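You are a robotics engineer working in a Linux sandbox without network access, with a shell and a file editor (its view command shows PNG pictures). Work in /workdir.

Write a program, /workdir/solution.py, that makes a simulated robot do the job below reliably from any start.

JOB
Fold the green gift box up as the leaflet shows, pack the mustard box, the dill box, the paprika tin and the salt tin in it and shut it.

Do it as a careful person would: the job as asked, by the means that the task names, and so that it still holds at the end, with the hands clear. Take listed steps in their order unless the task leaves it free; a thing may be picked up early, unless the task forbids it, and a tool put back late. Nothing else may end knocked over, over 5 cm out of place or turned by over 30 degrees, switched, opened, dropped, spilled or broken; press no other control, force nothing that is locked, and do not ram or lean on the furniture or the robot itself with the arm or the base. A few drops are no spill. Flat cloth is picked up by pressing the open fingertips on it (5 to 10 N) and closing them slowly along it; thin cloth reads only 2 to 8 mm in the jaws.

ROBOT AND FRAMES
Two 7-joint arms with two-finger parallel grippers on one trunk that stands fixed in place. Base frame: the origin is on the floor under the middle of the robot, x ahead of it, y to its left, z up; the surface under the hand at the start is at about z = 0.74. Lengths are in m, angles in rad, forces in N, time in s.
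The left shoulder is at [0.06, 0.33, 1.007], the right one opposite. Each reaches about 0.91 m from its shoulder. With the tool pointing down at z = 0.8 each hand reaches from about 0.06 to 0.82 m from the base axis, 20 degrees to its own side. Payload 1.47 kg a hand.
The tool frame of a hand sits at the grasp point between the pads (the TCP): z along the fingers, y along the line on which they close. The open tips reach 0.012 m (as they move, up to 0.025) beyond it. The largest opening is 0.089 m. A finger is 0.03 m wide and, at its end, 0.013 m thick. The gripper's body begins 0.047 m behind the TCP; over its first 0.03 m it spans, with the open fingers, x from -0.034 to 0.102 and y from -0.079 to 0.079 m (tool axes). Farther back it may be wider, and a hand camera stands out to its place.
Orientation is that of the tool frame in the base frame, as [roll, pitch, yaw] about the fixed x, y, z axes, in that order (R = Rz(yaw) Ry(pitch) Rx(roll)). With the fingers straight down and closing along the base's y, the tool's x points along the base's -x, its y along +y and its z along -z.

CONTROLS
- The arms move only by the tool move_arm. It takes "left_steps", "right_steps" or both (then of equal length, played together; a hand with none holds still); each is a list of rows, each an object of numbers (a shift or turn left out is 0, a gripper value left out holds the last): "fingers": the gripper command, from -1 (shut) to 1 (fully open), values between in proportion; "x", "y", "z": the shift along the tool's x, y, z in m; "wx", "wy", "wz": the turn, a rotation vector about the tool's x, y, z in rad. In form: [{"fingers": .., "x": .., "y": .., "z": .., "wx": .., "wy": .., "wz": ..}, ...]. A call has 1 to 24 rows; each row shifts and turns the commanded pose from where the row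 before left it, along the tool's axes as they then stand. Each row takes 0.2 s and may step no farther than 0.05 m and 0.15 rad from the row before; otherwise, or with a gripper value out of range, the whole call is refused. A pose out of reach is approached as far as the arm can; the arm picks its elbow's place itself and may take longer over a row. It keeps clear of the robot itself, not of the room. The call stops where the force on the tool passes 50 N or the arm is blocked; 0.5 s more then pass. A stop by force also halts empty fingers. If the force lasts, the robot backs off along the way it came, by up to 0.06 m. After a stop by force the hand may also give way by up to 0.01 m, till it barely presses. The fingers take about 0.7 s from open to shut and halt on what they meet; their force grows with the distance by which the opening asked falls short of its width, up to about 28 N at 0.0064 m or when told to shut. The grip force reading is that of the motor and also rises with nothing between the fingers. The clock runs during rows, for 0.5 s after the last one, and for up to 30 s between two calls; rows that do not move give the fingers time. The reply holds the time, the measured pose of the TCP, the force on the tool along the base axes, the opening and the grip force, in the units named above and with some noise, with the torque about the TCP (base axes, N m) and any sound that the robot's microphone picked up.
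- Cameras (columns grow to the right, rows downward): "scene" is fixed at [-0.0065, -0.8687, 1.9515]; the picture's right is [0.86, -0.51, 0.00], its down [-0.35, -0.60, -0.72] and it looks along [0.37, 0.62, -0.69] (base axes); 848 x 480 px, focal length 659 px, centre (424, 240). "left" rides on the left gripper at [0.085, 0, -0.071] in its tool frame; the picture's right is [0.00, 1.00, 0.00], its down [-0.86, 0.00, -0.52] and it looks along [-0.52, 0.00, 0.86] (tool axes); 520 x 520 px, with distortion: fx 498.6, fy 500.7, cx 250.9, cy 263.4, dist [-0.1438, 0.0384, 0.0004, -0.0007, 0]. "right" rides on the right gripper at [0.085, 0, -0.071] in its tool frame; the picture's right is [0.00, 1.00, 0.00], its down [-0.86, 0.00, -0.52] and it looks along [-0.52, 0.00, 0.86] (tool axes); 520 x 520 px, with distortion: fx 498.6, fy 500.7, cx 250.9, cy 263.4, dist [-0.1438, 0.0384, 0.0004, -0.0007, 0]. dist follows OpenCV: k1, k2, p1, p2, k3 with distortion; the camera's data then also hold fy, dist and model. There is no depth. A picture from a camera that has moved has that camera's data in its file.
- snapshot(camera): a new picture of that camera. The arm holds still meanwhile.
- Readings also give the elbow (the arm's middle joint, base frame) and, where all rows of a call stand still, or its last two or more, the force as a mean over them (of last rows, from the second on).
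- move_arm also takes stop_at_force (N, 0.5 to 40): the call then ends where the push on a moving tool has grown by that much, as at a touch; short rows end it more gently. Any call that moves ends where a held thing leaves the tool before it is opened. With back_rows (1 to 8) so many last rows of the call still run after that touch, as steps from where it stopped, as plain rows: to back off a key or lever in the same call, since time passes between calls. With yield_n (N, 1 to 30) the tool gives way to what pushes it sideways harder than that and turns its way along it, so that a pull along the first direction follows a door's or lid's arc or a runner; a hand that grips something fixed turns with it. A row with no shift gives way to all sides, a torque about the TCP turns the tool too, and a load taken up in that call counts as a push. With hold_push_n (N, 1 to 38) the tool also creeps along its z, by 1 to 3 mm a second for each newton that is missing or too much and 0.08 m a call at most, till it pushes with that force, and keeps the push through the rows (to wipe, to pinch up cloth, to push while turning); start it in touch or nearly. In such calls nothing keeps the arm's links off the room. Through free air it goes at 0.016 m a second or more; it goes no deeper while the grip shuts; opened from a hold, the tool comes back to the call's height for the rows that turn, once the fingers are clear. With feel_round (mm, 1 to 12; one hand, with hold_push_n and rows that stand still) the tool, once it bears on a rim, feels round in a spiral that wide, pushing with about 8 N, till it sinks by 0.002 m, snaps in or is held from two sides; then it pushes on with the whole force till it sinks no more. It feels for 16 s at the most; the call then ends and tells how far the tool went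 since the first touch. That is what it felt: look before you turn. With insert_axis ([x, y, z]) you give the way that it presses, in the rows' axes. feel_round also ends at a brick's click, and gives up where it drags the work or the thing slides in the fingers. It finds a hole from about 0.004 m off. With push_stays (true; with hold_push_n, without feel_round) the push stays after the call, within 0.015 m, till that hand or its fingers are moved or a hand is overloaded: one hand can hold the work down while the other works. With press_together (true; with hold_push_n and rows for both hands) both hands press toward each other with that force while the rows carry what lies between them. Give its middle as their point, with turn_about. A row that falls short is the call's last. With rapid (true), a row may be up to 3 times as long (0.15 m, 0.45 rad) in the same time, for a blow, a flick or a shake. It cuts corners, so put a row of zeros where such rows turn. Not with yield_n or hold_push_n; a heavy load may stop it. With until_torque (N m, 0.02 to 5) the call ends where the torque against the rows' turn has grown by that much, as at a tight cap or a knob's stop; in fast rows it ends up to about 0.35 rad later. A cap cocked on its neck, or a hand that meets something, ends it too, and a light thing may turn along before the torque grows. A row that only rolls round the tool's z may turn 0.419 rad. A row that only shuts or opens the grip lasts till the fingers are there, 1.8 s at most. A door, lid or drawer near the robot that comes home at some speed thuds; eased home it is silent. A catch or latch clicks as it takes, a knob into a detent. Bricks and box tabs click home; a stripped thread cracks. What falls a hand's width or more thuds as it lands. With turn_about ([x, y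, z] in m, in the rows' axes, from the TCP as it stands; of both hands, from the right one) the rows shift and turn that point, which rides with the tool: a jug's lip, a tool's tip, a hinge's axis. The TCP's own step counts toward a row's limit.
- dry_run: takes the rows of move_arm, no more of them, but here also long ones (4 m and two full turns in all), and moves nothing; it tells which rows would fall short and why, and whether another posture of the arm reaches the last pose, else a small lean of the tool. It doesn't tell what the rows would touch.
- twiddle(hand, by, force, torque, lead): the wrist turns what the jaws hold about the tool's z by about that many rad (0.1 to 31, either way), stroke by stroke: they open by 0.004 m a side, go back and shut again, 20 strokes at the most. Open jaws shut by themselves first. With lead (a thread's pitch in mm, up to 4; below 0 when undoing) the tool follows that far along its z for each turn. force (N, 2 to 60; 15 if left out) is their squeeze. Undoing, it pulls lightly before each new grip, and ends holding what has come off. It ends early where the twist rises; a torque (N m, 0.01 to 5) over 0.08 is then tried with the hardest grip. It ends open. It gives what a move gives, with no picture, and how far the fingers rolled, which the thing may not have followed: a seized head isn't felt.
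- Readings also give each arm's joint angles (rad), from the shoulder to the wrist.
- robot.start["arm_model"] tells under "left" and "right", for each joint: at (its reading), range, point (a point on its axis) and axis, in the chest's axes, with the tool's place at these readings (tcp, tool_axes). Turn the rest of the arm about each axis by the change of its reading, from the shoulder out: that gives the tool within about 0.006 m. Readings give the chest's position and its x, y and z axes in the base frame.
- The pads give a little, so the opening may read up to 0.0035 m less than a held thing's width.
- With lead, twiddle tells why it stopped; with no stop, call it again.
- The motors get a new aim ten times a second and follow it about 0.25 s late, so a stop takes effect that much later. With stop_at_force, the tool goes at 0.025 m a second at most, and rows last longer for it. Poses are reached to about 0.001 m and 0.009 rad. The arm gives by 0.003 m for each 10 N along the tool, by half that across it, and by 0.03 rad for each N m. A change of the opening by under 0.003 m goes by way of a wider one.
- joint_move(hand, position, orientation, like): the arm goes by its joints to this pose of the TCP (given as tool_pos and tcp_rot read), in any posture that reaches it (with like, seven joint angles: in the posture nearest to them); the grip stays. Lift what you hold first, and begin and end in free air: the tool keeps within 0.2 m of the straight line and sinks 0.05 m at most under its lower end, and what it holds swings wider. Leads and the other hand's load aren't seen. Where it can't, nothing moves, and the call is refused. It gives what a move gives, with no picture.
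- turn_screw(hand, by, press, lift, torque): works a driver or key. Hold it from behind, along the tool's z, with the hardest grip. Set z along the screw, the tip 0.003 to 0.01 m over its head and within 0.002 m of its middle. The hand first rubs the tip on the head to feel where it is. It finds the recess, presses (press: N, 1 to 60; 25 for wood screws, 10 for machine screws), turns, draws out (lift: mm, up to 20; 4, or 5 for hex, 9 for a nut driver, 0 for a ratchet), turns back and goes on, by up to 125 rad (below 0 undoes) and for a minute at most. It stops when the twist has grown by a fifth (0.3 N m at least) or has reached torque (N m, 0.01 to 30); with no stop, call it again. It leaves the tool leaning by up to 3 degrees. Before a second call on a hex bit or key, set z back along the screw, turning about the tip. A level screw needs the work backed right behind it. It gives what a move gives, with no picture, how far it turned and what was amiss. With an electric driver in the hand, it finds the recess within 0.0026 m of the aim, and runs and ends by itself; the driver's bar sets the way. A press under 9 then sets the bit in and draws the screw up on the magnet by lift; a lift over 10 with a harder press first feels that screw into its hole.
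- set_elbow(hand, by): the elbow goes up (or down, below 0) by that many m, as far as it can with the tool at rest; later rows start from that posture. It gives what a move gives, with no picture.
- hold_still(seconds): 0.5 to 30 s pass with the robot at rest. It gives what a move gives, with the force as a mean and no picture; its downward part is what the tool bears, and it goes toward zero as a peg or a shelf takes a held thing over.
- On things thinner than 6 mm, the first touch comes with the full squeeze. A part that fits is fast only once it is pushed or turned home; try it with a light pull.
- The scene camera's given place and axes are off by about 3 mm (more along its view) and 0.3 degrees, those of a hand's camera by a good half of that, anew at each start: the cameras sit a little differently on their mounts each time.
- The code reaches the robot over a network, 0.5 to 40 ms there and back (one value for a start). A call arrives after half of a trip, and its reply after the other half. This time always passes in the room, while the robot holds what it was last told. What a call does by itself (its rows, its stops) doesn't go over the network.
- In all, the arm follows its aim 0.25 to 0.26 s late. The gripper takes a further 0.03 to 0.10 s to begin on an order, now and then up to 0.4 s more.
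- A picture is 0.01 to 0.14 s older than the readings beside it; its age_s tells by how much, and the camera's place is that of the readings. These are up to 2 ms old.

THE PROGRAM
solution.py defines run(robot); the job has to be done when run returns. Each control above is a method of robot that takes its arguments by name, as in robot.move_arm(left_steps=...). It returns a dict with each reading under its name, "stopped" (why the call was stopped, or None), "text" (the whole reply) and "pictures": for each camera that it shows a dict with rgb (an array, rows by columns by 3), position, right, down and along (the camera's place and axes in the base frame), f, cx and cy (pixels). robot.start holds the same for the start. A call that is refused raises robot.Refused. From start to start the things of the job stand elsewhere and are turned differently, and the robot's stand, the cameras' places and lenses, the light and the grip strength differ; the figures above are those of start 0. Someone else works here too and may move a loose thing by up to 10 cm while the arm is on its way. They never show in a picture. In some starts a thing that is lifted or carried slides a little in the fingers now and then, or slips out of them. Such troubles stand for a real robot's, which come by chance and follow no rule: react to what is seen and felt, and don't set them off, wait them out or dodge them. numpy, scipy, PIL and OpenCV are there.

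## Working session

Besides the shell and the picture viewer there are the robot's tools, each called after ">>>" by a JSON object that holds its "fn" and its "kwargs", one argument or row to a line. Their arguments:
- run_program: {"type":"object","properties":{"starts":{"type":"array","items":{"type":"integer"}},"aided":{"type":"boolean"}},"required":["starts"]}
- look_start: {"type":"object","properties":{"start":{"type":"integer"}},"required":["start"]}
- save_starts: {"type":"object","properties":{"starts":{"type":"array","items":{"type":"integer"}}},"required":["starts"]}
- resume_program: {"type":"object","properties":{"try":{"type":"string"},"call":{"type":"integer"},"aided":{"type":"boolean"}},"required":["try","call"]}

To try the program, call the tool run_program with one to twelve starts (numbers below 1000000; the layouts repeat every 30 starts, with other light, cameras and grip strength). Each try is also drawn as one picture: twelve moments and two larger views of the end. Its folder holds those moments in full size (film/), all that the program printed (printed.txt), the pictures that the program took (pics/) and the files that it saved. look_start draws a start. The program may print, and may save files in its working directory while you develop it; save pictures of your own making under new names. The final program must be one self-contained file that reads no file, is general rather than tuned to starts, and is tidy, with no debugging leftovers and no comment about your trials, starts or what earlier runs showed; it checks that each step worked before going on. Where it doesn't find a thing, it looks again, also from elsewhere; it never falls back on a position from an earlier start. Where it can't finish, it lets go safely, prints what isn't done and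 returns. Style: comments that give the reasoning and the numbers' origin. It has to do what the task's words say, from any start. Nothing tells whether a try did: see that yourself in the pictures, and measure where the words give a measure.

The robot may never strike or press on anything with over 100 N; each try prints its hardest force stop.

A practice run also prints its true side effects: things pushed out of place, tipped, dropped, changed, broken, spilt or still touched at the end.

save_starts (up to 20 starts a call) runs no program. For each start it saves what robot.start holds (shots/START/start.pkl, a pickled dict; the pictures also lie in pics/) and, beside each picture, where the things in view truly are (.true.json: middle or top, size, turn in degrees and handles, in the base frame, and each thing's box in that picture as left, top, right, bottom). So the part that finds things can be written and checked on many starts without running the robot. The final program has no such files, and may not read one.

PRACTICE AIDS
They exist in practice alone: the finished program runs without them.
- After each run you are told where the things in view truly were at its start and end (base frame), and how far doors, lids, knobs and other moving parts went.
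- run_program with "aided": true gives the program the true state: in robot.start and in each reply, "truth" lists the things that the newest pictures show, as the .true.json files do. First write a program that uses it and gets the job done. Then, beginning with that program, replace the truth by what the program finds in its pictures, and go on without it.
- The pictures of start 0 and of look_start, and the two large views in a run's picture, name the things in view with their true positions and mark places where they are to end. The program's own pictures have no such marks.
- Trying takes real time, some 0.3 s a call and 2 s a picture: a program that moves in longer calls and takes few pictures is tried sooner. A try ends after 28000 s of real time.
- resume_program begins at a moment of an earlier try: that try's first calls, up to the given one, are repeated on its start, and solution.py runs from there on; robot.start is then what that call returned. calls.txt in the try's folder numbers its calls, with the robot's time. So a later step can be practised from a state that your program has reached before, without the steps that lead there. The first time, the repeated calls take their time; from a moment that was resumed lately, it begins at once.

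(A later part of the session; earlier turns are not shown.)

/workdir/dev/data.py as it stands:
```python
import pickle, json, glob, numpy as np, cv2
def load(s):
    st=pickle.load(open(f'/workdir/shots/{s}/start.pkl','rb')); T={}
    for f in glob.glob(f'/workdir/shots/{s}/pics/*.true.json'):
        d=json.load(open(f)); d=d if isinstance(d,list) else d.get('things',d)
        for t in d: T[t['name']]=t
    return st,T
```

```bash
cd /workdir; cat src/c_vision.py; cat src/z_dev.py src/y_fixed.py
```

```text
# ---------------------------------------------------------------------------
# Seeing. A thing is found by its colour, and then measured by fitting the
# silhouette of its known shape to the pictures.
# ---------------------------------------------------------------------------

AGREED = 0.7        # a silhouette that fits agrees to 0.9 or more, a wrong one to about 0.3


def ramp(values, no, yes):
    """0 at `no` and beyond, 1 at `yes` and beyond."""
    return np.clip((values - no) / (yes - no), 0, 1)


def square(size):
    return np.ones((size, size), np.uint8)


def filled(shape, polygons):
    image = np.zeros(shape, np.uint8)
    for polygon in polygons:
        cv2.fillPoly(image, [np.round(16 * polygon).astype(np.int32)], 1, shift=4)
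    return np.float32(image)


class Picture:
    """A picture without its lens distortion. Its colours are kept as logarithms of ratios,
    which shadows and the exposure leave alone."""

    def __init__(self, data, robot_balls, shift):
        self.R = np.array([data["right"], data["down"], data["along"]])
        self.place = 1000 * np.array(data["position"]) + shift @ self.R
        self.K = np.array([[data["f"], 0, data["cx"]], [0, data.get("fy", data["f"]), data["cy"]], [0, 0, 1]])
        rgb = cv2.undistort(np.float32(data["rgb"]), self.K, np.array(data.get("dist", np.zeros(5)), float))
        self.rgb = cv2.GaussianBlur(rgb, (0, 0), 0.7)
        red, green, blue = cv2.split(np.log(self.rgb + 4))
        self.red_green, self.green_blue, self.light = red - green, green - blue, (red + green + blue) / 3
        self.seen = np.ones(red.shape, np.float32)      # 0 where the robot is in the way
        for ball in robot_balls:
            depth = (ball[:3] - self.place) @ self.R[2]
            if depth > 1.6 * ball[3]:
                middle = self.pixels(ball[:3]).round().astype(int).tolist()
                cv2.circle(self.seen, middle, round(1.5 * ball[3] * data["f"] / depth), 0, -1)

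    def pixels(self, points):
        seen_from_here = (np.asarray(points) - self.place) @ self.R.T @ self.K.T
        return seen_from_here[..., :2] / np.maximum(seen_from_here[..., 2:], 5)

    def middle(self, z):
        """Where the line of sight meets a level plane."""
        return self.place + self.R[2] * (z - self.place[2]) / self.R[2, 2]

    def silhouette(self, faces):
        return filled(self.seen.shape, map(self.pixels, faces))


class Map:
    """A level plane from above: 1 where some picture shows the colour, -1 where none does,
    0 where nothing is seen. Unless told otherwise, it covers all that the arms can reach."""

    def __init__(self, pictures, colour, z, middle=(620, 25), half=(380, 775), cell=3.0):
        self.cell = cell
        self.x, self.y = np.meshgrid(*(np.arange(m - h, m + h, cell) for m, h in zip(middle, half)))
        layers = []
        for picture in pictures:
            where = np.float32(picture.pixels(np.dstack([self.x, self.y, np.full(self.x.shape, z)])))
            image = np.where(picture.seen > 0, cv2.GaussianBlur(colour(picture), (0, 0), 1), np.float32("nan"))
            layers.append(cv2.remap(image, where, None, cv2.INTER_NEAREST, borderValue=math.nan))
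        self.values = np.nan_to_num(2 * np.fmax.reduce(layers) - 1)

    def drawn(self, outlines, yaw, reach):
        """The outlines, turned by the yaw, as cells round the middle of a square of that reach."""
        half, fine = math.ceil(reach / self.cell), 3
        to_cells = turn(UP, yaw)[:2, :2].T * fine / self.cell
        size = 2 * half + 1
        image = filled((fine * size,) * 2, (outline[:, :2] @ to_cells + fine * half + 1 for outline in outlines))
        return cv2.resize(image, (size, size), interpolation=cv2.INTER_AREA)

    def weighed(self, weights):
        return cv2.filter2D(self.values, -1, weights, borderType=cv2.BORDER_CONSTANT)

    def best(self, scores_at, yaws):
        """The best score, and its place (x, y, yaw)."""
        found = []
        for yaw in yaws:
            scores = scores_at(yaw)
            cell = scores.argmax()
            found.append((scores.flat[cell], vec(self.x.flat[cell], self.y.flat[cell], yaw)))
        return max(found, key=lambda item: item[0])

    def search(self, outlines, yaws):
        """The place at which a shape covers most of the colour and has least of it round about."""
        reach = max(np.linalg.norm(outline[:, :2], axis=1).max() for outline in outlines) + 5 * self.cell

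        def scores_at(yaw):
            shape = self.drawn(outlines, yaw, reach)
            return self.weighed(2 * shape - cv2.dilate(shape, square(9)))

        return self.best(scores_at, yaws)[1]


class Fit:
    """Fits a shape to pictures. `faces(values, picture)` gives its faces for the values that are sought."""

    def __init__(self, pictures, colour, faces):
        self.views = [(picture, colour(picture)) for picture in pictures]
        self.faces = faces

    def misfit(self, values, blur):
        """Where silhouette and colour differ, blurred over that many pixels. Its square is an area in pixels."""
        parts = []
        for picture, colour in self.views:
            differing = (picture.silhouette(self.faces(values, picture)) - colour) * picture.seen
            small = cv2.resize(differing, None, fx=1 / blur, fy=1 / blur, interpolation=cv2.INTER_AREA)
            parts.append(blur * cv2.GaussianBlur(small, (0, 0), 1).ravel())
        return np.concatenate(parts)

    def wrong_area(self, values):
        return float(np.square(self.misfit(values, 4)).sum())

    def refine(self, guess, steps, blurs):
        """Gauss-Newton from coarse to fine. A value's step moves its edge by about a pixel.
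        A faint pull towards the guess keeps those values in place that the pictures don't show."""
        values, pull = np.array(guess, float), 0.02
        for blur in blurs:
            moves = np.diag(steps) * blur / 2
            for _ in range(6):
                J = np.array([self.misfit(values + move, blur) - self.misfit(values - move, blur) for move in moves]) / blur
                change = np.linalg.solve(J @ J.T + (pull + 2 / blur) * np.eye(len(values)),
                                         -J @ self.misfit(values, blur) - pull * (values - guess) / steps)
                values += np.clip(change, -3 * blur, 3 * blur) * steps
                if np.abs(change).max() < 0.1 * blur:
                    break
        return values

    def agreement(self, values):
        """1 if all along the outline the colour is inside and not outside, 0 if the two don't differ."""
        good, length = 0.0, 0.0
        for picture, colour in self.views:
            shape = cv2.morphologyEx(picture.silhouette(self.faces(values, picture)), cv2.MORPH_CLOSE, square(7))
            inside = cv2.erode(shape, square(7)) - cv2.erode(shape, square(11))
            outside = cv2.dilate(shape, square(11)) - cv2.dilate(shape, square(7))
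            good += ((inside * (colour > 0.5) + outside * (colour < 0.5)) * picture.seen).sum()
            length += ((inside + outside) * picture.seen).sum()
        return 2 * good / length - 1 if length > 400 else 0.0


# The card.

def card_colour(picture):
    """Red against green is about -0.4 on the card, 0 on grey things and 0.3 on the wood."""
    card = np.float32((picture.red_green < -0.13) & (picture.green_blue > -0.04))
    # A threshold moves a blurred edge towards its darker side. Along the outline, the card's share
    # of each pixel is therefore taken from where the pixel lies between its neighbours.
    near = cv2.getStructuringElement(cv2.MORPH_ELLIPSE, (9, 9))
    green = picture.rgb[..., 1] - picture.rgb[..., 0]
    share = (green - cv2.erode(green, near)) / (cv2.morphologyEx(green, cv2.MORPH_GRADIENT, near) + 1e-3)
    return np.where(cv2.morphologyEx(card, cv2.MORPH_GRADIENT, near) > 0, ramp(share, 0.2, 0.8), card)


def card_faces(box, eye):
    """The side of each panel that is turned to the eye. The cut edges are brown and don't count."""
    faces = []
    for name, (R, t) in box.frames().items():
        outline = np.array(PANELS[name].outline)
        w = CARD if (eye - t) @ R[:, 2] > CARD / 2 else 0.0
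        faces.append(np.c_[outline, np.full(len(outline), w)] @ R.T + t)
    return faces


PLACE_STEPS = [0.8, 0.8, 0.3]       # mm, mm, degrees: about a pixel each, seen from 0.4 m


def box_fit(pictures, box, creases=()):
    """The fit of the box's place and of these creases, the values to begin with, and the box for given values."""
    def box_of(values):
        return box.at(*values[:3]).folded(dict(zip(creases, values[3:])))

    fit = Fit(pictures, card_colour, lambda values, picture: card_faces(box_of(values), picture.place))
    return fit, vec(box.x, box.y, box.yaw, *(box.folds.get(name, 0.0) for name in creases)), box_of


def measure_box(pictures, box, creases=()):
    """The box as the pictures show it, if it is roughly where it is thought to be; else None."""
    fit, values, box_of = box_fit(pictures, box)
    fit, values, box_of = box_fit(pictures, box_of(fit.refine(values, PLACE_STEPS, (16, 8))), creases)
    # A crease may be far from where it is thought to be; another angle has to fit clearly better.
    for i in range(3, len(values)):
        others = [np.r_[values[:i], angle, values[i + 1:]] for angle in range(-50, 111, 10)]
        panel = list(PANELS).index(creases[i - 3])
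        others = [other for other in others if card_faces(box_of(other), UP)[panel][:, 2].min() > TABLE - 3]
        best = min(others, key=fit.wrong_area, default=values)
        if fit.wrong_area(best) < fit.wrong_area(values) - 250:
            values = best
    values = fit.refine(values, PLACE_STEPS + [0.6] * len(creases), (8, 4, 2))
    return box_of(values) if fit.agreement(values) > AGREED else None


def search_box(pictures, box, yaws, creases=()):
    """The box wherever the pictures show it, or None."""
    place = Map(pictures, card_colour, TABLE + CARD).search(card_faces(box.at(0, 0, 0), 2000 * UP), yaws)
    return measure_box(pictures, box.at(*place), creases)


def box_moved(picture, box):
    """Whether a picture from close by fits a box that lies 2 to 10 cm off clearly better."""
    fit, values, _ = box_fit([picture], box)
    shifts = [r * vec(cos(a), sin(a), 0) for r in (20, 40, 70, 100) for a in range(0, 360, 30)]
    return min(fit.wrong_area(values + shift) for shift in shifts) < 0.5 * fit.wrong_area(values) - 2000


def calibrated(pictures, cameras, box):
    """The flat blank, and how far each camera is from its given place (along its own axes).

    That error is about 2 mm and turns with the hand, so views with different headings show it."""
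    def faces(values, picture):
        shift = values[3:].reshape(-1, 3)[list(OTHER).index(cameras[pictures.index(picture)])]
        return [face - shift @ picture.R for face in card_faces(box.at(*values[:3]), picture.place)]

    fit = Fit(pictures, card_colour, faces)
    values = fit.refine(np.r_[box.x, box.y, box.yaw, np.zeros(6)], PLACE_STEPS + [0.8, 0.8, 2.0] * 2, (8, 4, 2))
    if fit.agreement(values) < AGREED or np.abs(values[3:].reshape(-1, 3)[:, :2]).max() > 7:
        return None     # the blank was moved between the pictures
    return box.at(*values[:3]), dict(zip(OTHER, values[3:].reshape(-1, 3)))


# The table and the tray.

def wood_colour(picture):
    """Red against blue is 0.65 or more on the wood, and 0.4 at most on the tray and the floor."""
    return ramp(picture.red_green + picture.green_blue, 0.45, 0.62) * ramp(picture.green_blue - picture.red_green, 0.45, 0.3)


def table_edge(pictures):
    """The x of the table's front edge. Card may jut out over it and tells nothing."""
    wood, card = Map(pictures, wood_colour, TABLE), Map(pictures, card_colour, TABLE)
    wood_beyond = np.cumsum((wood.values * (card.values < 0)).sum(axis=0)[::-1])
    return wood.x[0, ::-1][wood_beyond.argmax()]


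def rectangle(length, width):
    return np.array([(-1, -1), (1, -1), (1, 1), (-1, 1)]) * (length / 2, width / 2)


TRAY_SIZE = (270.0, 170.0, 12.0)
TRAY_FLOOR = 4.0


def search_tray(pictures, near):
    """The tray's place: the rectangle round the spices that is not wood."""
    view = Map(pictures, lambda picture: 1 - wood_colour(picture), TABLE + TRAY_SIZE[2], near, (200, 200))
    return view.search([rectangle(*TRAY_SIZE[:2])], range(0, 180, 3))


# The spices. Each is 18 mm high and has a white label in the middle of its coloured top.
# The ramps reach from a white thing to the colour; glare leaves about half of that.

def mustard_colour(picture):
    return ramp(picture.green_blue - picture.red_green, 0.1, 0.5) * (picture.red_green > 0)


def dill_colour(picture):
    return ramp(picture.green_blue, 0.1, -0.3)


def paprika_colour(picture):
    return ramp(picture.red_green - picture.green_blue, 0.0, 0.5)


def salt_colour(picture):
    grey = ramp(np.abs(picture.red_green) + np.abs(picture.green_blue), 0.6, 0.4)
    return grey * ramp(cv2.dilate(picture.light, square(81)) - picture.light, 0.3, 1.3)     # darker than its label


Spice = namedtuple("Spice", "colour outline label width round")
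SPICE_HEIGHT = 18.0
SPICE_TOP = TABLE + TRAY_FLOOR + SPICE_HEIGHT
SPICE_BOX = rectangle(66, 42), rectangle(56, 16), 42.0, False
SPICE_TIN = np.array([(23 * cos(a), 23 * sin(a)) for a in range(0, 360, 15)]), rectangle(29, 11), 46.0, True
SPICES = {"mustard box": Spice(mustard_colour, *SPICE_BOX), "dill box": Spice(dill_colour, *SPICE_BOX),
          "paprika tin": Spice(paprika_colour, *SPICE_TIN), "salt tin": Spice(salt_colour, *SPICE_TIN)}


def search_spice(picture, spice, top, near, reach):
    """The place (x, y, yaw) of a spice whose top is at this height, within reach of a spot; or None.

    The top must have more of the colour than both its label and its surroundings."""
    view = Map([picture], spice.colour, top, near[:2], (reach + 45,) * 2, 1.5)

    def scores_at(yaw):
        label, face, wider = (view.drawn([outline], yaw, 55) for outline in (spice.label, spice.outline, 1.35 * spice.outline))
        on_label, on_face, round_about = (view.weighed(part / part.sum()) for part in (label, face - label, wider - face))
        return np.sqrt(np.maximum(on_face - on_label, 0) * np.maximum(on_face - round_about, 0))

    score, place = view.best(scores_at, range(0, 180, 15))
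    score, place = view.best(scores_at, np.arange(-8, 9, 2) + place[2])
    return place if score > 0.7 else None     # a spice scores 0.9 to 1.6, other things 0.5 at most


import os, time, sys, pickle
np.set_printoptions(precision=1, suppress=True, linewidth=170)
START = int(os.getcwd().split('start')[-1]) if 'start' in os.getcwd() else -1
SUBSTITUTE = False
def log(*a):
    with open('log.txt', 'a') as f: f.write(' '.join(map(str, a)) + '\n')
NAMES = {'front wall': 'front', 'back wall': 'back', 'lid': 'lid', 'tuck flap': 'tuck'}
for s_, n_ in ((-1, 'left'), (1, 'right')):
    for a_, b_ in (('front ear', 'front ear'), ('back ear', 'back ear'), ('lid wing', 'wing'), ('outer wall', 'outer'), ('wall top', 'strip'), ('inner wall', 'inner')):
        NAMES[n_ + ' ' + a_] = (b_, s_)
SHORT = {v: ''.join(w[0] for w in k.split()) for k, v in NAMES.items()}
TRUE_NAME = {v: k for k, v in NAMES.items()}
I_ = lambda v: ','.join('%d' % round(float(x)) for x in v)
class Spy:
    """passes calls on, collects truth"""
    def __init__(s, robot):
        s.r = robot; s.start = dict(robot.start); s.Refused = robot.Refused; s.truth = {}; s.n = 0; s.seen = {}; s.lines = set(); s.kept = []
        for k, v in FIXED.items(): s.start.setdefault(k, v)
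        s.take(robot.start); s.scene = None; s.places = {}
    def take(s, r):
        s.fresh = []
        for t in r.get('truth', []):
            n = t['name'].replace('green gift box ', ''); s.truth[n] = t; s.fresh.append(n)
        for line in r.get('text', '').split('\n'):
            if not re.match(r'(t|chest \w+|(left|right)_(tool_pos|tcp_rot|ft_force|wrist_torque|opening|gripper_force|joint angles|elbow|mean force)):', line) and line.strip():
                key = re.sub(r'[-\d.]+', '', line)
                if key not in s.lines or 'heard' in line or 'reach' in line:
                    s.lines.add(key); log('   TEXT', line[:160])
        if r.get('stopped') and 'as was asked' not in r['stopped']: log('   STOP', r['stopped'][:100])
        return r
    def changes(s):
        T = s.truth; out = []
        for n in T:
            if 'now' in T[n] and n in NAMES and abs(T[n]['now'] - s.seen.get(n, 0)) >= 0.9:
                s.seen[n] = T[n]['now']; out.append('%s=%.0f' % (SHORT[NAMES[n]], s.seen[n]))
            if n in SPICES and 'centre' in T[n]:
                p = 1000 * np.array(T[n]['centre'])
                if np.abs(p - s.places.setdefault(n, p)).max() > 2.5:
                    s.places[n] = p; out.append('%s@%s/%.0f' % (n[0], I_(s.scene.box.from_base(p)), T[n].get('tilt', 0)))
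        return ' '.join(out)
    def true_place(s):
        b = s.truth.get('green gift box')
        return None if not b else vec(1000 * b['centre'][0], 1000 * b['centre'][1], b['yaw'])
    def off(s, B):
        p = s.true_place()
        return '' if p is None or B is None else 'box ' + I_([*B.from_base([*p[:2], TABLE])[:2], wrap(p[2] - B.yaw), s.truth['green gift box'].get('tilt', 0)])
    def __getattr__(s, name):
        def f(**kw):
            s.n += 1
            r = s.take(getattr(s.r, name)(**kw))
            chain, fr = [], sys._getframe(1)
            while fr:
                chain.append(fr); fr = fr.f_back
            names = [c.f_code.co_name for c in chain]
            via = [n for n in names if n not in ('call', 'send', 'f', 'survey_', 'carry_out', 'carry_out_', 'run', 'run_', 'done_', 'act_', '<module>')][:3]
            line = next((c.f_lineno for c in chain if c.f_code.co_name in ('act', 'slide_box')), 0)
            B = s.scene.box if s.scene and s.scene.box else Box(0, 0, 0)
            if name == 'snapshot':
                log('%d snap %s %s' % (s.n, kw['camera'], '<'.join(via[1:])), s.changes())
            else:
                h = 'left' if 'left_steps' in kw else 'right' if 'right_steps' in kw else s.hand
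                s.hand = h
                R = Rotation.from_euler('xyz', r[h + '_tcp_rot']).as_matrix(); o = 1000 * r[h + '_opening']
                tip = 1000 * np.array(r[h + '_tool_pos']) + R[:, 2] * tip_length(min(o, 89))
                log('%d t%.0f %s:%d %s' % (s.n, r['t'], '<'.join(via[:2]), line, h[0]), I_(B.from_base(tip)), 'F', I_(np.array(r[h + '_ft_force']) @ B.R), 'o%.0f' % o,
                    'H%.0f' % r[OTHER[h] + '_ft_force'][2], s.off(B), s.changes())
            return r
        return f
    hand = "left"; step = None
def state_of(scene):
    B = scene.box
    return dict(box=B and (B.x, B.y, B.yaw, dict(B.folds)), edge=scene.edge, tray=scene.tray, spices=dict(scene.spices), shifts=dict(scene.shifts), busy=set(scene.busy))
_init, _picture, _survey, _carry_out, _run, _find_blank, _find_tray, _best_place = Scene.__init__, Scene.picture, Scene.survey, carry_out, run, Scene.find_blank, Scene.find_tray, best_place
def init_(s, robot):
    _init(s, robot); robot.scene = s
Scene.__init__ = init_
def picture_(s, camera):
    spy = s.arms.robot; p = _picture(s, camera); names = []; fr = sys._getframe(1)
    while fr: names.append(fr.f_code.co_name); fr = fr.f_back
    spy.kept.append(dict(n=spy.n, camera=camera, balls=np.vstack([s.arms.balls(h) for h in OTHER]), state=state_of(s), truth=dict(spy.truth), fresh=list(spy.fresh), via=names[:6], step=getattr(spy, 'step', None)))
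    pickle.dump(spy.kept, open('kept.pkl', 'wb'))
    return p
Scene.picture = picture_
def survey_(s, hand, creases=(), *a, **k):
    spy = s.arms.robot; t = time.process_time(); before = s.box; failure = None
    try: p = _survey(s, hand, creases, *a, **k)
    except Failed as e:
        if not (SUBSTITUTE and spy.truth): raise
        failure = e; p = s.picture(hand)
    spy.kept[-1]['creases'] = list(creases); spy.kept[-1]['result'] = state_of(s)['box']
    if s.box.folds.get('back', 0) > 60: creases = list(dict.fromkeys([*creases, 'lid']))
    true = {c: spy.truth[TRUE_NAME[c]]['now'] for c in creases if TRUE_NAME[c] in spy.fresh}
    log('SURVEY', I_([s.box.x, s.box.y, s.box.yaw]), spy.off(s.box), ' '.join('%s=%.0f(%s)' % (SHORT[c], s.box.folds.get(c, 0), '%.0f' % true[c] if c in true else '?') for c in creases), 'cpu%.1f' % (time.process_time() - t))
    if spy.truth:
        place = spy.true_place(); wrong = {c: a for c, a in true.items() if abs(a - s.box.folds.get(c, 0)) > 15}
        if failure or wrong or np.linalg.norm(place[:2] - (s.box.x, s.box.y)) > 6:
            log('VISION-ERR', failure, wrong)
            if SUBSTITUTE: s.box = before.at(place[0], place[1], before.yaw + wrap(place[2] - before.yaw)).folded(true)
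    return p
Scene.survey = survey_
def find_blank_(s):
    _find_blank(s); log('BLANK', I_([s.box.x, s.box.y, s.box.yaw]), s.arms.robot.off(s.box), 'edge', s.edge, s.shifts['left'], s.shifts['right'], 'cpu%.0f' % time.process_time())
Scene.find_blank = find_blank_
def find_tray_(s):
    _find_tray(s); T = s.arms.robot.truth
    log('TRAY', s.tray, *(n[0] + ' ' + (I_(p[:2] - 1000 * np.array(T[n]['centre'][:2])) if n in T else I_(p)) for n, p in s.spices.items()), 'cpu%.0f' % time.process_time())
Scene.find_tray = find_tray_
def best_place(scene, steps):
    t = time.process_time(); b = _best_place(scene, steps); log('PLACE', I_([b.x, b.y, b.yaw]), 'cpu%.1f' % (time.process_time() - t)); return b
def carry_out(scene, steps):
    spy = scene.arms.robot; spy.step = steps[0].name
    log('STEP', steps[0].name, 'call', spy.n, 'cpu%.0f' % time.process_time())
    spy.__dict__.setdefault('states', {})[spy.n] = dict(state_of(scene), left=len(steps), holding=dict(scene.arms.holding)); pickle.dump(spy.states, open('states.pkl', 'wb'))
    return _carry_out(scene, steps)
def failed_init(s, m):
    Exception.__init__(s, m)
    if 'come out' not in m: log('FAILED', m)
Failed.__init__ = failed_init
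def run(robot):
    spy = Spy(robot)
    try: (experiment if 'experiment' in globals() else _run)(spy)
    finally: log('END cpu%.0f' % time.process_time())
_pdone0 = Pack.done
def pdone0_(s):
    r = _pdone0(s); T = s.arms.robot.truth.get(s.spice_name); p = s.arms.robot.true_place()
    if T and p is not None:
        q = s.box.at(*p).from_base(1000 * np.array(T['centre']))
        if not r or np.abs(q - s.slot - (0, 2, -9)).max() > 5: log('PACKED', s.spice_name, r, s.in_box, I_([*q, wrap(T.get('yaw', 0) - s.box.yaw - 90), T.get('tilt', 0)]))
    elif not r: log('PACKED', s.spice_name, r, s.in_box)
    return r
Pack.done = pdone0_

FIXED = {'arm_model': {'left': {'at': [0.69482, -0.24417, -0.24295, 2.07485, -0.06039, 1.30463, -2.66634], 'range': [[-3.05433, 3.05433], [-2.02458, 2.05949], [-3.05433, 3.05433], [-0.05236, 3.15905], [-3.05433, 3.05433], [-1.65806, 3.10669], [-3.05433, 3.05433]], 'point': [[0.06, 0.33, 0.0], [0.06, 0.33, 0.0], [0.0056, 0.3753, 0.2843], [0.0517, 0.3534, 0.2966], [0.3658, 0.1972, 0.2811], [0.3658, 0.1972, 0.2811], [0.4334, 0.1624, 0.1841]], 'axis': [[0.0, 0.0, -1.0], [0.6403, 0.7681, 0.0], [0.1857, -0.1548, -0.9703], [0.4422, 0.895, -0.0581], [-0.858, 0.4411, 0.2632], [0.4572, 0.8894, 0.0001], [0.0001, -0.0001, 1.0]], 'slides': [False, False, False, False, False, False, False], 'tcp': [0.4334, 0.1624, 0.0343], 'tool_axes': [[-1.0, -0.0004, 0.0001], [-0.0004, 1.0, 0.0001], [-0.0001, 0.0001, -1.0]]}, 'right': {'at': [1.39557, -0.60493, -0.784, 2.05722, -0.41347, 1.54217, -2.42095], 'range': [[-3.05433, 3.05433], [-2.02458, 2.05949], [-3.05433, 3.05433], [-0.05236, 3.15905], [-3.05433, 3.05433], [-1.65806, 3.10669], [-3.05433, 3.05433]], 'point': [[0.06, -0.33, 0.0], [0.06, -0.33, 0.0], [0.0309, -0.4941, 0.241], [0.0728, -0.4704, 0.2622], [0.352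, -0.2665, 0.3233], [0.352, -0.2665, 0.3233], [0.4091, -0.2163, 0.2263]], 'axis': [[0.0, 0.0, 1.0], [-0.9847, 0.1744, 0.0], [-0.0992, -0.5599, 0.8226], [-0.5959, 0.6955, 0.4016], [0.7509, 0.6598, -0.0286], [-0.6601, 0.7512, -0.0001], [0.0001, 0.0, -1.0]], 'slides': [False, False, False, False, False, False, False], 'tcp': [0.4091, -0.2163, 0.0765], 'tool_axes': [[-1.0, -0.0004, -0.0001], [-0.0004, 1.0, 0.0], [0.0001, 0.0, -1.0]]}}, 'chest position': [-0.0, -0.0, 1.0071], 'chest axes': [[1.0, 0.0004, 0.0], [-0.0004, 1.0, 0.0], [0.0, 0.0, 1.0]]}
```

```bash
cd /workdir; cat dev/x_sab3.py dev/res.sh dev/pl.sh dev/t_roll.sh; diff <(cat dev/src_036/b_arms.py) src/b_arms.py; grep -n "push_stays" dev/*.py | head
```

```text
_eact = FoldEars.act
def eact_(s):
    s.tries = getattr(s, 'tries', 0) + 1
    skip = {16: ('front', 'back'), 0: ('back', 'front'), 18: ('back',)}.get(START, ())
    if s.tries == 1 and skip:
        wall = skip[(s.side + 1) // 2 % len(skip)]
        log('SABOTAGE skip', wall); s.expect({(wall + ' ear', s.side): 87})
    _eact(s)
FoldEars.act = eact_
#!/bin/bash
# res.sh RUN : one block per start: failures, retries, stops
cd /workdir/runs
for d in $1_start*; do echo "== ${d#*start}: $(cat $d/printed.txt | tail -2 | cut -c1-100 | tr '\n' ' ')"
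awk '/^STEP/{st=substr($2,1,5)"-"substr($3,1,2)substr($4,1,3)substr($5,1,3)} /^(FAILED|VISION|SABOT|PACKED)/||/STOP.*(limit|blocked|reach)/{s=$0; sub(/^ +/,"",s); gsub(/stopped in |the force on the tool passed its |\(the readings.*|; the commanded.*/,"",s); print "   "st": "substr(s,1,110)}' $d/log.txt; done
#!/bin/bash
# pl.sh STARTS... : kinematic dry run, two at a time
cd /workdir; export OMP_NUM_THREADS=1
echo "$@" | tr ' ' '\n' | xargs -P2 -I{} sh -c 'python dev/plan.py {} > /tmp/plan_{}.txt 2>&1'
for s in "$@"; do grep -v J7 /tmp/plan_$s.txt | tail -${TAIL:-400} | cut -c1-420 | awk '/HANDS|UNREACH|jump/{n[$1 $2]++; if(n[$1 $2]>2) next} {print}' | tail -7; done
for d in "$@"; do awk -v d=${d#runs/} '!/^SURVEY/{for(i=1;i<=NF;i++) if($i ~ /^[a-z]+=-?[0-9]+$/){split($i,a,"="); V[a[1]]=a[2]}} /^STEP/{if(p) s=s" tries"n" pinch"g; p=($2=="roll"); n=0; g=0; h=substr($4,1,1); if(p) s=s" | fw"V["fw"]" bw"V["bw"]" e"V[h"fe"]","V[h"be"]} p&&/^SURVEY/{n++} p&&/touch<act/{g++} END{if(p) s=s" tries"n" pinch"g" FAIL"; print d,s}' $d/log.txt; done
224c224
<         self.push(hand, [self.aim[hand]] * 12, force, push_stays=True)
---
>         self.push(hand, [self.aim[hand]] * 12, force)
270c270,271
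<             """The posture itself, and ones with the hand drawn back, higher or nearer to the shoulder."""
---
>             """The posture itself, and ones with the hand drawn back, higher or nearer to the shoulder.
>             A load is not taken nearer, where it would hang beyond the table's edge."""
272c273
<             home = unit((chain.shoulder - pose.p) * [1, 1, 0])
---
>             home = unit((chain.shoulder - pose.p) * [1, 1, 0]) * (not holding)
dev/e3.py:13:    g.go(left=[g.cmd['left']]*4,hold_push_n=12,push_stays=True); g.pr('press','left',B); print(g.last['text'].split('\n')[-3:])
dev/e4.py:17:            g.go(left=[(g.cmd['left'][0]-B[1][:,1]*0.012,R)],step=0.004,hold_push_n=10,push_stays=(k==3)); g.pr('drag','left',B)
dev/e4.py:39:        g.go(left=[g.cmd['left']]*4,hold_push_n=15,push_stays=True); g.pr('press','left',B)
dev/e5.py:10:        g.go(left=[g.cmd['left']]*4,hold_push_n=25,push_stays=True); g.pr('press','left',B); B=g.B=g.box()
dev/e5.py:33:        g.go(right=[g.cmd['right']]*4,hold_push_n=20,push_stays=True); g.pr('press','right',B); B=g.B=g.box()
dev/e6.py:10:        g.go(left=[g.cmd['left']]*5,hold_push_n=33,insert_axis=[float(x) for x in g.cmd['left'][1].T@[0,0,-1]],push_stays=True); g.pr('press','left',B); B=g.B=g.box()
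dev/e6.py:35:        g.go(right=[g.cmd['right']]*4,hold_push_n=20,insert_axis=[float(x) for x in g.cmd['right'][1].T@[0,0,-1]],push_stays=True); g.pr('press','right',B); B=g.B=g.box()
```

```bash
cd /workdir; dev/res.sh 039; dev/res.sh 038; cat dev/fake.py | head -90
```

```text
== 0: Stopped, as it did not come out as it should. Not done: roll the left side wall over the ears, pack  
   raise-thfrowal: FAILED the front wall's edge has slipped off the fingers
   fold-inthelef: SABOTAGE skip back
   fold-intherig: SABOTAGE skip front
   roll-thlefsid: VISION-ERR None {('inner', -1): 72.6}
   roll-thlefsid: STOP row 3 (right hand): limit at 50 N 
== 12: The box is folded, packed and shut. 
   fold-inthelef: VISION-ERR None {'lid': -36.9}
   bend-thlidwin: VISION-ERR None {}
== 16: The box is folded, packed and shut. 
   fold-inthelef: SABOTAGE skip front
   fold-intherig: SABOTAGE skip back
== 18: The box is folded, packed and shut. 
   fold-inthelef: SABOTAGE skip back
   fold-intherig: SABOTAGE skip back
   pack-thsaltin: FAILED the right hand was row 3 (right hand): the held thing left the tool
   pack-thsaltin: PACKED salt tin False False 196,11,9,-134,0
== 20: The box is folded, packed and shut. 
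== 7: Stopped, as it did not come out as it should. Not done: roll the right side wall over the ears, lift 
   raise-thfrowal: STOP row 12 (right hand): the arm was blocked
   raise-thfrowal: STOP row 12 (right hand): the arm was blocked
   raise-thfrowal: STOP row 12 (right hand): the arm was blocked
   roll-thrigsid: VISION-ERR None {('inner', 1): 71.8}
   roll-thrigsid: VISION-ERR None {('inner', 1): 72.2, 'lid': -39.5}
   roll-thrigsid: VISION-ERR None {('inner', 1): 72.5, 'lid': -39.5}
   roll-thrigsid: VISION-ERR None {('inner', 1): 72.7, 'lid': -39.5}
   roll-thrigsid: VISION-ERR None {('inner', 1): 72.8, 'lid': -39.5}
== 1: The box is folded, packed and shut. 
   pack-thmusbox: SABOTAGE ('fall', 0, 0, 0, 0)
   pack-thmusbox: FAILED sabotage
   pack-thmusbox: PACKED mustard box True True -36,5,12,-180,0
   pack-thdilbox: SABOTAGE ('fall', 0, 0, 0, 0)
   pack-thdilbox: FAILED sabotage
   pack-thdilbox: PACKED dill box True True 36,4,12,177,0
   pack-thpaptin: SABOTAGE ('fall', 0, 0, 0, 0)
   pack-thpaptin: FAILED sabotage
   pack-thpaptin: PACKED paprika tin True True 32,3,30,-131,0
   pack-thsaltin: SABOTAGE ('fall', 0, 0, 0, 0)
   pack-thsaltin: FAILED sabotage
   pack-thsaltin: PACKED salt tin True True -33,4,30,-117,0
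== 16: Stopped, as it did not come out as it should. Not done: shut the lid. 
   fold-inthelef: STOP row 4 (right hand): limit at 50 N 
   fold-inthelef: VISION-ERR None {'lid': -37.4}
   pack-thmusbox: SABOTAGE ('fall', 55, 0, 0, 0)
   pack-thmusbox: FAILED sabotage
   pack-thmusbox: PACKED mustard box False True 22,3,12,178,0
   pack-thmusbox: PACKED mustard box True True -34,2,12,179,0
   pack-thdilbox: PACKED dill box True True 34,3,12,-180,0
   pack-thpaptin: SABOTAGE ('fall', 25, 0, 0, 0)
   pack-thpaptin: FAILED sabotage
   pack-thpaptin: PACKED paprika tin False True 64,-1,25,120,43
   pack-thpaptin: FAILED the paprika tin does not stay where it was seen
   pack-thpaptin: PACKED paprika tin False True 64,0,25,120,43
   pack-thpaptin: FAILED the paprika tin does not stay where it was seen
   pack-thpaptin: PACKED paprika tin True True 64,0,25,120,43
   pack-thsaltin: SABOTAGE ('fall', 70, 0, 0, 0)
   pack-thsaltin: FAILED sabotage
   pack-thsaltin: PACKED salt tin True True 34,0,42,117,38
   shut-thlidcal: VISION-ERR None {'lid': 73.9}
   shut-thlidcal: VISION-ERR None {'lid': 74.1}
   shut-thlidcal: VISION-ERR None {'lid': 74.3}
   shut-thlidcal: VISION-ERR None {'lid': 74.5}
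   shut-thlidcal: VISION-ERR None {'lid': 74.7}
== 20: Stopped, as it did not come out as it should. Not done: shut the lid. 
   pack-thmusbox: PACKED mustard box True True -45,10,12,-178,0
   pack-thdilbox: SABOTAGE ('fall', 19, 0, 0, 25)
   pack-thdilbox: FAILED sabotage
   pack-thdilbox: PACKED dill box False True 55,7,12,180,0
   pack-thdilbox: FAILED the dill box is not in the fingers
   pack-thdilbox: PACKED dill box False True 57,7,12,-179,0
   pack-thdilbox: FAILED the dill box is not in the fingers
   pack-thdilbox: PACKED dill box True True 62,8,12,-178,0
   pack-thpaptin: SABOTAGE ('shift', 0, -28, 0)
   pack-thpaptin: PACKED paprika tin False True 27,-25,23,143,34
   pack-thpaptin: FAILED the paprika tin is not in the fingers
   pack-thpaptin: PACKED paprika tin False True 19,-24,21,139,25
   pack-thpaptin: FAILED the paprika tin is not in the fingers
   pack-thpaptin: PACKED paprika tin True True 17,-25,12,137,0
   pack-thsaltin: FAILED the right hand was row 2 (right hand): the held thing left the tool
   pack-thsaltin: PACKED salt tin False False 426,97,13,-29,0
   pack-thsaltin: PACKED salt tin True True -34,3,30,111,0
   shut-thlidcal: VISION-ERR None {'lid': 79.2}
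== 3: The box is folded, packed and shut. 
   roll-thrigsid: STOP row 3 (left hand): limit at 50 N 
   pack-thmusbox: SABOTAGE ('shift', -5, -6, 25)
   pack-thmusbox: PACKED mustard box True True -38,-3,12,26,0
   pack-thdilbox: SABOTAGE ('drop', 0)
   pack-thdilbox: FAILED sabotage
   pack-thdilbox: PACKED dill box False False 467,91,13,-134,0
   pack-thdilbox: PACKED dill box True True 34,4,12,0,0
   pack-thpaptin: PACKED paprika tin True True 32,7,30,31,0
   pack-thsaltin: SABOTAGE ('fall', 30, 0, 0, 0)
   pack-thsaltin: FAILED sabotage
   pack-thsaltin: PACKED salt tin True True -10,3,39,45,26
# kinematic stand-in for the robot: checks reach and row limits offline
import pickle, numpy as np, cv2, json, glob, os, sys
from scipy.spatial.transform import Rotation as Rot
class Fake:
    class Refused(Exception): pass
    def __init__(s, S, start):
        s.S=S; s.start=pickle.load(open(f'/workdir/shots/{start}/start.pkl','rb')); s.r={k:v for k,v in s.start.items() if k not in('pictures',)}
        T={}
        for f in glob.glob(f'/workdir/shots/{start}/pics/*.true.json'):
            d=json.load(open(f)); d=d if isinstance(d,list) else d.get('things',d)
            for t in d: T[t['name']]=t
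        s.T=T
        if os.environ.get('AIDED'): s.start['truth']=list(T.values())
        s.ch={h:S['Chain'](s.start['arm_model'][h],s.start['chest position'],s.start['chest axes']) for h in('left','right')}
        s.trace=[]; s.hook=None; s.hands=float(os.environ.get("HANDS",12))
    def move_arm(s,left_steps=None,right_steps=None,**kw):
        for h,rows in(('left',left_steps),('right',right_steps)):
            if not rows: continue
            assert len(rows)<=24
            p=np.array(s.r[h+'_tool_pos']);R=Rot.from_euler('xyz',s.r[h+'_tcp_rot']).as_matrix();q=np.array(s.r[h+'_joint angles'])
            for r in rows:
                d=np.array([r.get(k,0) for k in'xyz']);w=np.array([r.get('w'+k,0) for k in'xyz'])
                assert np.linalg.norm(d)<=0.05 and np.linalg.norm(w)<=0.15,(d,w)
                p=p+R@d;R=R@cv2.Rodrigues(w)[0]
                q1=s.ch[h].near(s.S['Pose'](p*1000,R),q)
                if q1 is None: print('  UNREACHABLE',h,p.round(3),q.round(2))
                else:
                    if np.abs(q1-q).max()>1.15: print('  jump',h,p.round(3),(q1-q).round(2))
                    q=q1
                if 'fingers' in r: s.r[h+'_opening']=(r['fingers']+1)*0.0445
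                s.r['t']+=0.2
                o='left' if h=='right' else 'right'
                g=s.S['gap_between'](s.ch[h].balls(q,s.r[h+'_opening']*1000),s.ch[o].balls(np.array(s.r[o+'_joint angles']),s.r[o+'_opening']*1000))
                if g<s.hands: print('  HANDS',h,'t%.0f'%s.r['t'],p.round(3),'gap %.0f'%g)
                if abs(q[6])>2.85: print('  J7',h,'t%.0f'%s.r['t'],q.round(2))
                if s.hook: s.hook(h,p*1000,R,s.r[h+'_opening']*1000,q)
            s.r[h+'_tool_pos']=p;s.r[h+'_tcp_rot']=Rot.from_matrix(R).as_euler('xyz');s.r[h+'_joint angles']=q
            s.r[h+'_ft_force']=[0,0,0.]
            if kw.get('hold_push_n',0)>=20: s.r[h+'_ft_force']=[0,0,kw['hold_push_n']]
        s.r['t']+=0.5
        return dict(s.r,stopped=None,text='')
    def hold_still(s,seconds): s.r['t']+=seconds; return dict(s.r,stopped=None,text='')
    def snapshot(s,camera): return dict(pictures={camera:s.start['pictures'][camera]},text='')
```

```bash
cd /workdir; for s in 20 12 18; do grep -n "withdraw<let_go" runs/039_start$s/log.txt | cut -c1-140 | head -8; echo; done; cat dev/plan.py
```

```text
# runs the whole job on a kinematic stand-in (no vision, no physics): reach, collisions, number of carries
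import sys,glob,json,time; sys.path.insert(0,'/workdir/dev')
import numpy as np
from fake import Fake
import v0
from data import load
import os
SMOKE=os.environ.get('SMOKE')
if SMOKE: os.makedirs('/tmp/smoke',exist_ok=True); os.chdir('/tmp/smoke'); os.system('rm -f /tmp/smoke/*')
def test(start,move=None,verbose=False):
    S={}
    for f in ['/workdir/solution.py'] if SMOKE else sorted(glob.glob('/workdir/src/[a-h]_*.py')): exec(compile(open(f).read(),f,'exec'),S)
    st,T=load(start); b,_=v0.true_box(T); f=Fake(S,start); f.hands=5
    Scene,Arms,Box=S['Scene'],S['Arms'],S['Box']; out=[]
    sp={n:np.array([1000*T[n]['centre'][0],1000*T[n]['centre'][1],T[n]['yaw']]) for n in S['SPICES']}
    if move is not None: b=Box(b.x+move[0],b.y+move[1],b.yaw)
    if not SMOKE: Scene.picture=lambda s,c: type('P',(),{'middle':lambda s,z:np.zeros(3)})()
    S['box_moved']=lambda *a: False
    S['search_box']=lambda *a: Box(b.x,b.y,b.yaw)
    S['calibrated']=lambda p,c,box:(box,{})
    S['table_edge']=lambda p: json.load(open('/workdir/dev/edges.json'))[str(start)]
    S['measure_box']=lambda p,box,c: box
    names={id(v):k for k,v in S['SPICES'].items()}
    def search_spice(p,spice,*a):
        c=sys._getframe(1)
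        if c.f_code.co_name=='done':
            k=c.f_locals['self']; return np.r_[k.box.to_base(k.slot)[:2],k.box.yaw+90]
        return sp[names[id(spice)]]
    S['search_spice']=search_spice
    S['search_tray']=lambda p,m: np.r_[m,sp['dill box'][2]-3]
    g=Arms.grip
    def grip(s,h,o):
        g(s,h,o); c=sys._getframe(1); s.clicks+=1
        return c.f_locals['self'].spice.width if c.f_code.co_name=='take' else 3
    Arms.grip=grip
    op=Arms.opening; Arms.opening=lambda s,h: 7 if sys._getframe(1).f_code.co_name=='fold_wing' else op(s,h)
    le=S['RaiseFront'].lift_edge
    def lift(s,*a):
        fo=Arms.force; Arms.force=lambda s_,h: -20*a[0].inwards*(sys._getframe(1).f_code.co_name=='lift_edge'); le(s,*a); Arms.force=fo
    S['RaiseFront'].lift_edge=lift
    Arms.touch_=Arms.touch; Arms.touch=lambda s,*a: s.touch_(*a) or True
    bp=S['best_place']
    def best_place(scene,steps):
        t=time.time(); r=bp(scene,steps); out.append('%s@%.0f,%.0f,%.0f[%.0fs]'%(type(steps[0]).__name__[:6]+('%+d'%steps[0].side),r.x-scene.edge,r.y,r.yaw,time.time()-t)); return r
    S['best_place']=best_place
    pl=S['RaiseFront'].plan
    def plan(s):
        t=time.time(); r=pl(s)
        if r is None: out.append('drag'); return r
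        z=-r[3].R[:,2]@s.box.R; tip=s.box.from_base(r[3].p+r[3].R[:,2]*24.5)
        out.append('%s a%.0f>%.0f c%d H(%.0f,%.0f) az%.0f l%.0f c%d[%.0fs]'%('lr'[r[0]>0],r[1].crease[0],r[2].crease[0],r[1].camera,tip[0],tip[1],np.degrees(np.arctan2(z[1],z[0])),np.degrees(np.arccos(z[2])),np.sign(r[3].R[:,0]@(z*[1,1,0]@s.box.R.T)),time.time()-t)); return r
    S['RaiseFront'].plan=plan
    pp=S['Pack'].plan
    def pplan(s,*a):
        t=time.time(); r=pp(s,*a); out.append('%s%s[%.0fs]'%(s.spice_name[0],r and r[1],time.time()-t)); return r
    S['Pack'].plan=pplan
    sa=S['ShutLid'].act
    def sact(s): out.append('shut%d'%s.along); sa(s); s.felt_shut=True
    S['ShutLid'].act=sact
    F=S['Failed']
    def init(s,m): Exception.__init__(s,m); ('come out' in m) or out.append('!!'+m)
    if not SMOKE: F.__init__=init
    S['print']=lambda m: out.append('' if 'folded, packed' in m else m[:90])
    t=time.time(); S['run'](f)
    print(start,'t%.0f cpu%.0f'%(f.r['t'],time.time()-t),' '.join(out),flush=True)
if __name__=='__main__':
    for a in sys.argv[1:]: test(int(a))
```

```bash
cd /workdir; bash dev/t_roll.sh runs/03[4-9]_start*; grep -n "fw=\|^STEP\|SURVEY\|SABOT" runs/039_start0/log.txt | sed -n 1,200p | awk '{s=$0; if (s ~ /fw=/ && s !~ /SURVEY/) {match(s,/fw=[-0-9]+/); print $1,$3,substr(s,RSTART,RLENGTH)} else print substr(s,1,130)}' | head -90
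```

```text
034_start0  | fw88 bw90 e90,86 tries1 pinch1 | fw88 bw90 e87,88 tries1 pinch1
034_start1 
034_start16  | fw86 bw92 e90,89 tries1 pinch1 | fw86 bw91 e88,85 tries1 pinch1
034_start2  | fw88 bw91 e88,90 tries1 pinch2 | fw87 bw91 e87,86 tries1 pinch1
034_start20  | fw88 bw91 e88,86 tries4 pinch12 FAIL
034_start29  | fw88 bw92 e86,88 tries1 pinch1 | fw86 bw91 e86,86 tries1 pinch2
034_start3  | fw88 bw90 e86,86 tries1 pinch3 | fw88 bw90 e86,88 tries2 pinch4
034_start5  | fw89 bw91 e89,90 tries2 pinch4 | fw89 bw91 e86,86 tries3 pinch7
035_start1 
036_start0  | fw89 bw92 e88,88 tries1 pinch1 | fw89 bw91 e88,86 tries1 pinch1
036_start1  | fw88 bw91 e87,87 tries1 pinch2 | fw87 bw91 e87,86 tries1 pinch3
036_start10  | fw89 bw90 e86,88 tries1 pinch1 | fw87 bw90 e87,87 tries1 pinch1
036_start16  | fw88 bw92 e87,88 tries1 pinch2 | fw88 bw91 e86,87 tries1 pinch1
036_start20  | fw88 bw90 e87,86 tries1 pinch1 | fw87 bw90 e88,88 tries1 pinch2
036_start25  | fw86 bw86 e88,86 tries2 pinch1 | fw86 bw86 e88,87 tries1 pinch1
036_start3  | fw88 bw92 e86,88 tries1 pinch2 | fw87 bw91 e88,86 tries1 pinch1
036_start6  | fw88 bw90 e87,86 tries1 pinch3 | fw87 bw90 e87,86 tries2 pinch5
037_start1  | fw88 bw92 e88,90 tries1 pinch2 | fw88 bw92 e88,87 tries1 pinch2
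037_start20  | fw88 bw91 e88,87 tries1 pinch3 | fw88 bw91 e85,86 tries1 pinch1
037_start25  | fw85 bw88 e88,87 tries2 pinch4 | fw85 bw83 e86,88 tries1 pinch1
037_start3  | fw89 bw90 e88,86 tries1 pinch1 | fw89 bw90 e86,87 tries1 pinch1
038_start1  | fw88 bw92 e88,88 tries1 pinch2 | fw88 bw91 e86,87 tries1 pinch2
038_start16  | fw87 bw92 e86,88 tries1 pinch1 | fw87 bw91 e88,-46 tries2 pinch6
038_start20  | fw89 bw92 e86,88 tries1 pinch1 | fw88 bw91 e86,87 tries1 pinch1
038_start3  | fw89 bw92 e87,88 tries1 pinch1 | fw87 bw91 e88,86 tries1 pinch1
039_start0  | fw79 bw92 e-23,88 tries1 pinch4 | fw76 bw91 e87,87 tries5 pinch20 FAIL
039_start12  | fw88 bw92 e88,91 tries1 pinch3 | fw88 bw91 e87,88 tries1 pinch1
039_start16  | fw88 bw92 e87,88 tries1 pinch4 | fw87 bw91 e-22,87 tries1 pinch1
039_start18  | fw90 bw92 e87,89 tries1 pinch1 | fw90 bw91 e86,88 tries1 pinch1
039_start20  | fw90 bw91 e87,87 tries1 pinch3 | fw90 bw91 e86,87 tries1 pinch3
039_start7  | fw78 bw88 e86,83 tries5 pinch20 FAIL
24:STEP raise the front wall call 18 cpu19
37:30 push<lift_edge:1220 fw=11
38:31 push<lift_edge:1220 fw=4
45:SURVEY 528,244,-98 box 0,-1,0,0 fw=2(4) lfe=-2(-0) rfe=1(0) cpu1.0
58:49 push<lift_edge:1220 fw=16
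59:50 push<lift_edge:1220 fw=32
60:51 move<act:1221 fw=11
62:53 push<act:1224 fw=10
64:55 push<lift_edge:1226 fw=25
65:56 push<lift_edge:1226 fw=41
66:57 move<act:1227 fw=133
67:58 move<act:1229 fw=153
68:59 wait<press_down_to:1230 fw=151
69:60 move<act:1231 fw=88
74:SURVEY 530,242,-100 box -1,-1,0,0 fw=88(88) lfe=-23(-23) rfe=-25(-23) cpu1.0
75:STEP lift the back wall call 64 cpu35
80:68 move<grip:1850 fw=90
82:70 move<grip:1853 fw=88
86:SURVEY 482,138,0 box -1,1,0,0  cpu0.4
109:SURVEY 482,138,0 box -1,0,0,0 bw=36(36) cpu0.5
110:STEP crease the back wall call 95 cpu43
116:101 move<walk:1303 fw=87
131:SURVEY 482,121,-1 box -1,1,1,0 bw=92(93) l=-30(-33) lbe=-42(-44) rbe=-44(-44) cpu1.1
132:STEP fold in the left ears call 115 cpu44
137:119 move<grip:1850 fw=90
139:121 move<grip:1853 fw=88
143:SURVEY 482,140,-105 box 0,0,0,0 l=-41(-35) cpu0.4
144:SABOTAGE skip back
153:133 move<act:1357 fw=90
155:135 move<act:1360 fw=87
156:136 move<act:1363 fw=92
158:138 move<act:1365 fw=88
161:SURVEY 485,138,-105 box -1,-3,-1,0 lfe=87(87) lbe=-44(?) l=-40(-35) cpu1.1
173:SURVEY 483,140,-105 box 0,-1,0,0 lfe=87(87) lbe=87(87) l=-36(-36) cpu1.2
174:STEP fold in the right ears call 151 cpu52
181:157 move<grip:1850 fw=90
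183:159 move<grip:1853 fw=88
187:SURVEY 481,220,-75 box 0,-1,0,0 l=-43(-37) cpu0.7
188:SABOTAGE skip front
205:SURVEY 480,220,-75 box 0,-1,0,0 rfe=87(?) rbe=87(87) l=-37(-38) cpu1.0
206:STEP lift the right side wall call 178 cpu60
219:190 move<act:1388 fw=81
220:191 move<act:1389 fw=79
224:SURVEY 479,220,-75 box 0,0,0,0 row=36(?) l=-38(-38) cpu0.8
225:STEP roll the right side wall over the ears call 194 cpu61
228:197 move<follow:1439 fw=78
237:204 move<follow:1439 fw=77
238:205 move<follow:1445 fw=76
263:SURVEY 476,222,-75 box 2,3,1,1 row=86(90) riw=98(98) l=-42(-38) cpu0.7
264:STEP lift the left side wall call 228 cpu62
270:234 push<hold_down:1385 fw=76
286:SURVEY 480,219,-75 box -1,2,0,1 low=41(?) l=-40(-38) cpu0.9
287:STEP roll the left side wall over the ears call 249 cpu63
295:257 move<follow:1439 fw=78
297:259 move<grip:1446 fw=79
299:261 touch<act:1448 fw=80
314:276 move<reach:1453 fw=81
316:278 push<hold_down:1454 fw=82
320:SURVEY 481,218,-73 box -1,2,0,0 low=48(?) liw=98(?) l=-40(-38) cpu1.1
352:SURVEY 481,219,-73 box -1,2,0,0 low=49(?) liw=98(?) l=-39(-38) cpu1.3
359:319 move<follow:1439 fw=84
365:325 move<follow:1445 fw=85
376:336 move<withdraw:1451 fw=90
380:340 move<withdraw:1455 fw=91
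381:341 move<travel:0 fw=88
387:SURVEY 470,229,-72 box 1,1,0,0 low=47(51) liw=98(73) l=-38(-37) cpu4.5
419:374 move<withdraw:1451 fw=90
428:SURVEY 469,234,-72 box -1,-2,0,0 low=33(?) liw=98(?) l=-38(-38) cpu1.2
456:408 push<hold_down:1453 fw=89
463:SURVEY 465,238,-73 box -1,0,0,0 low=35(?) liw=98(?) l=-38(-38) cpu0.9
```

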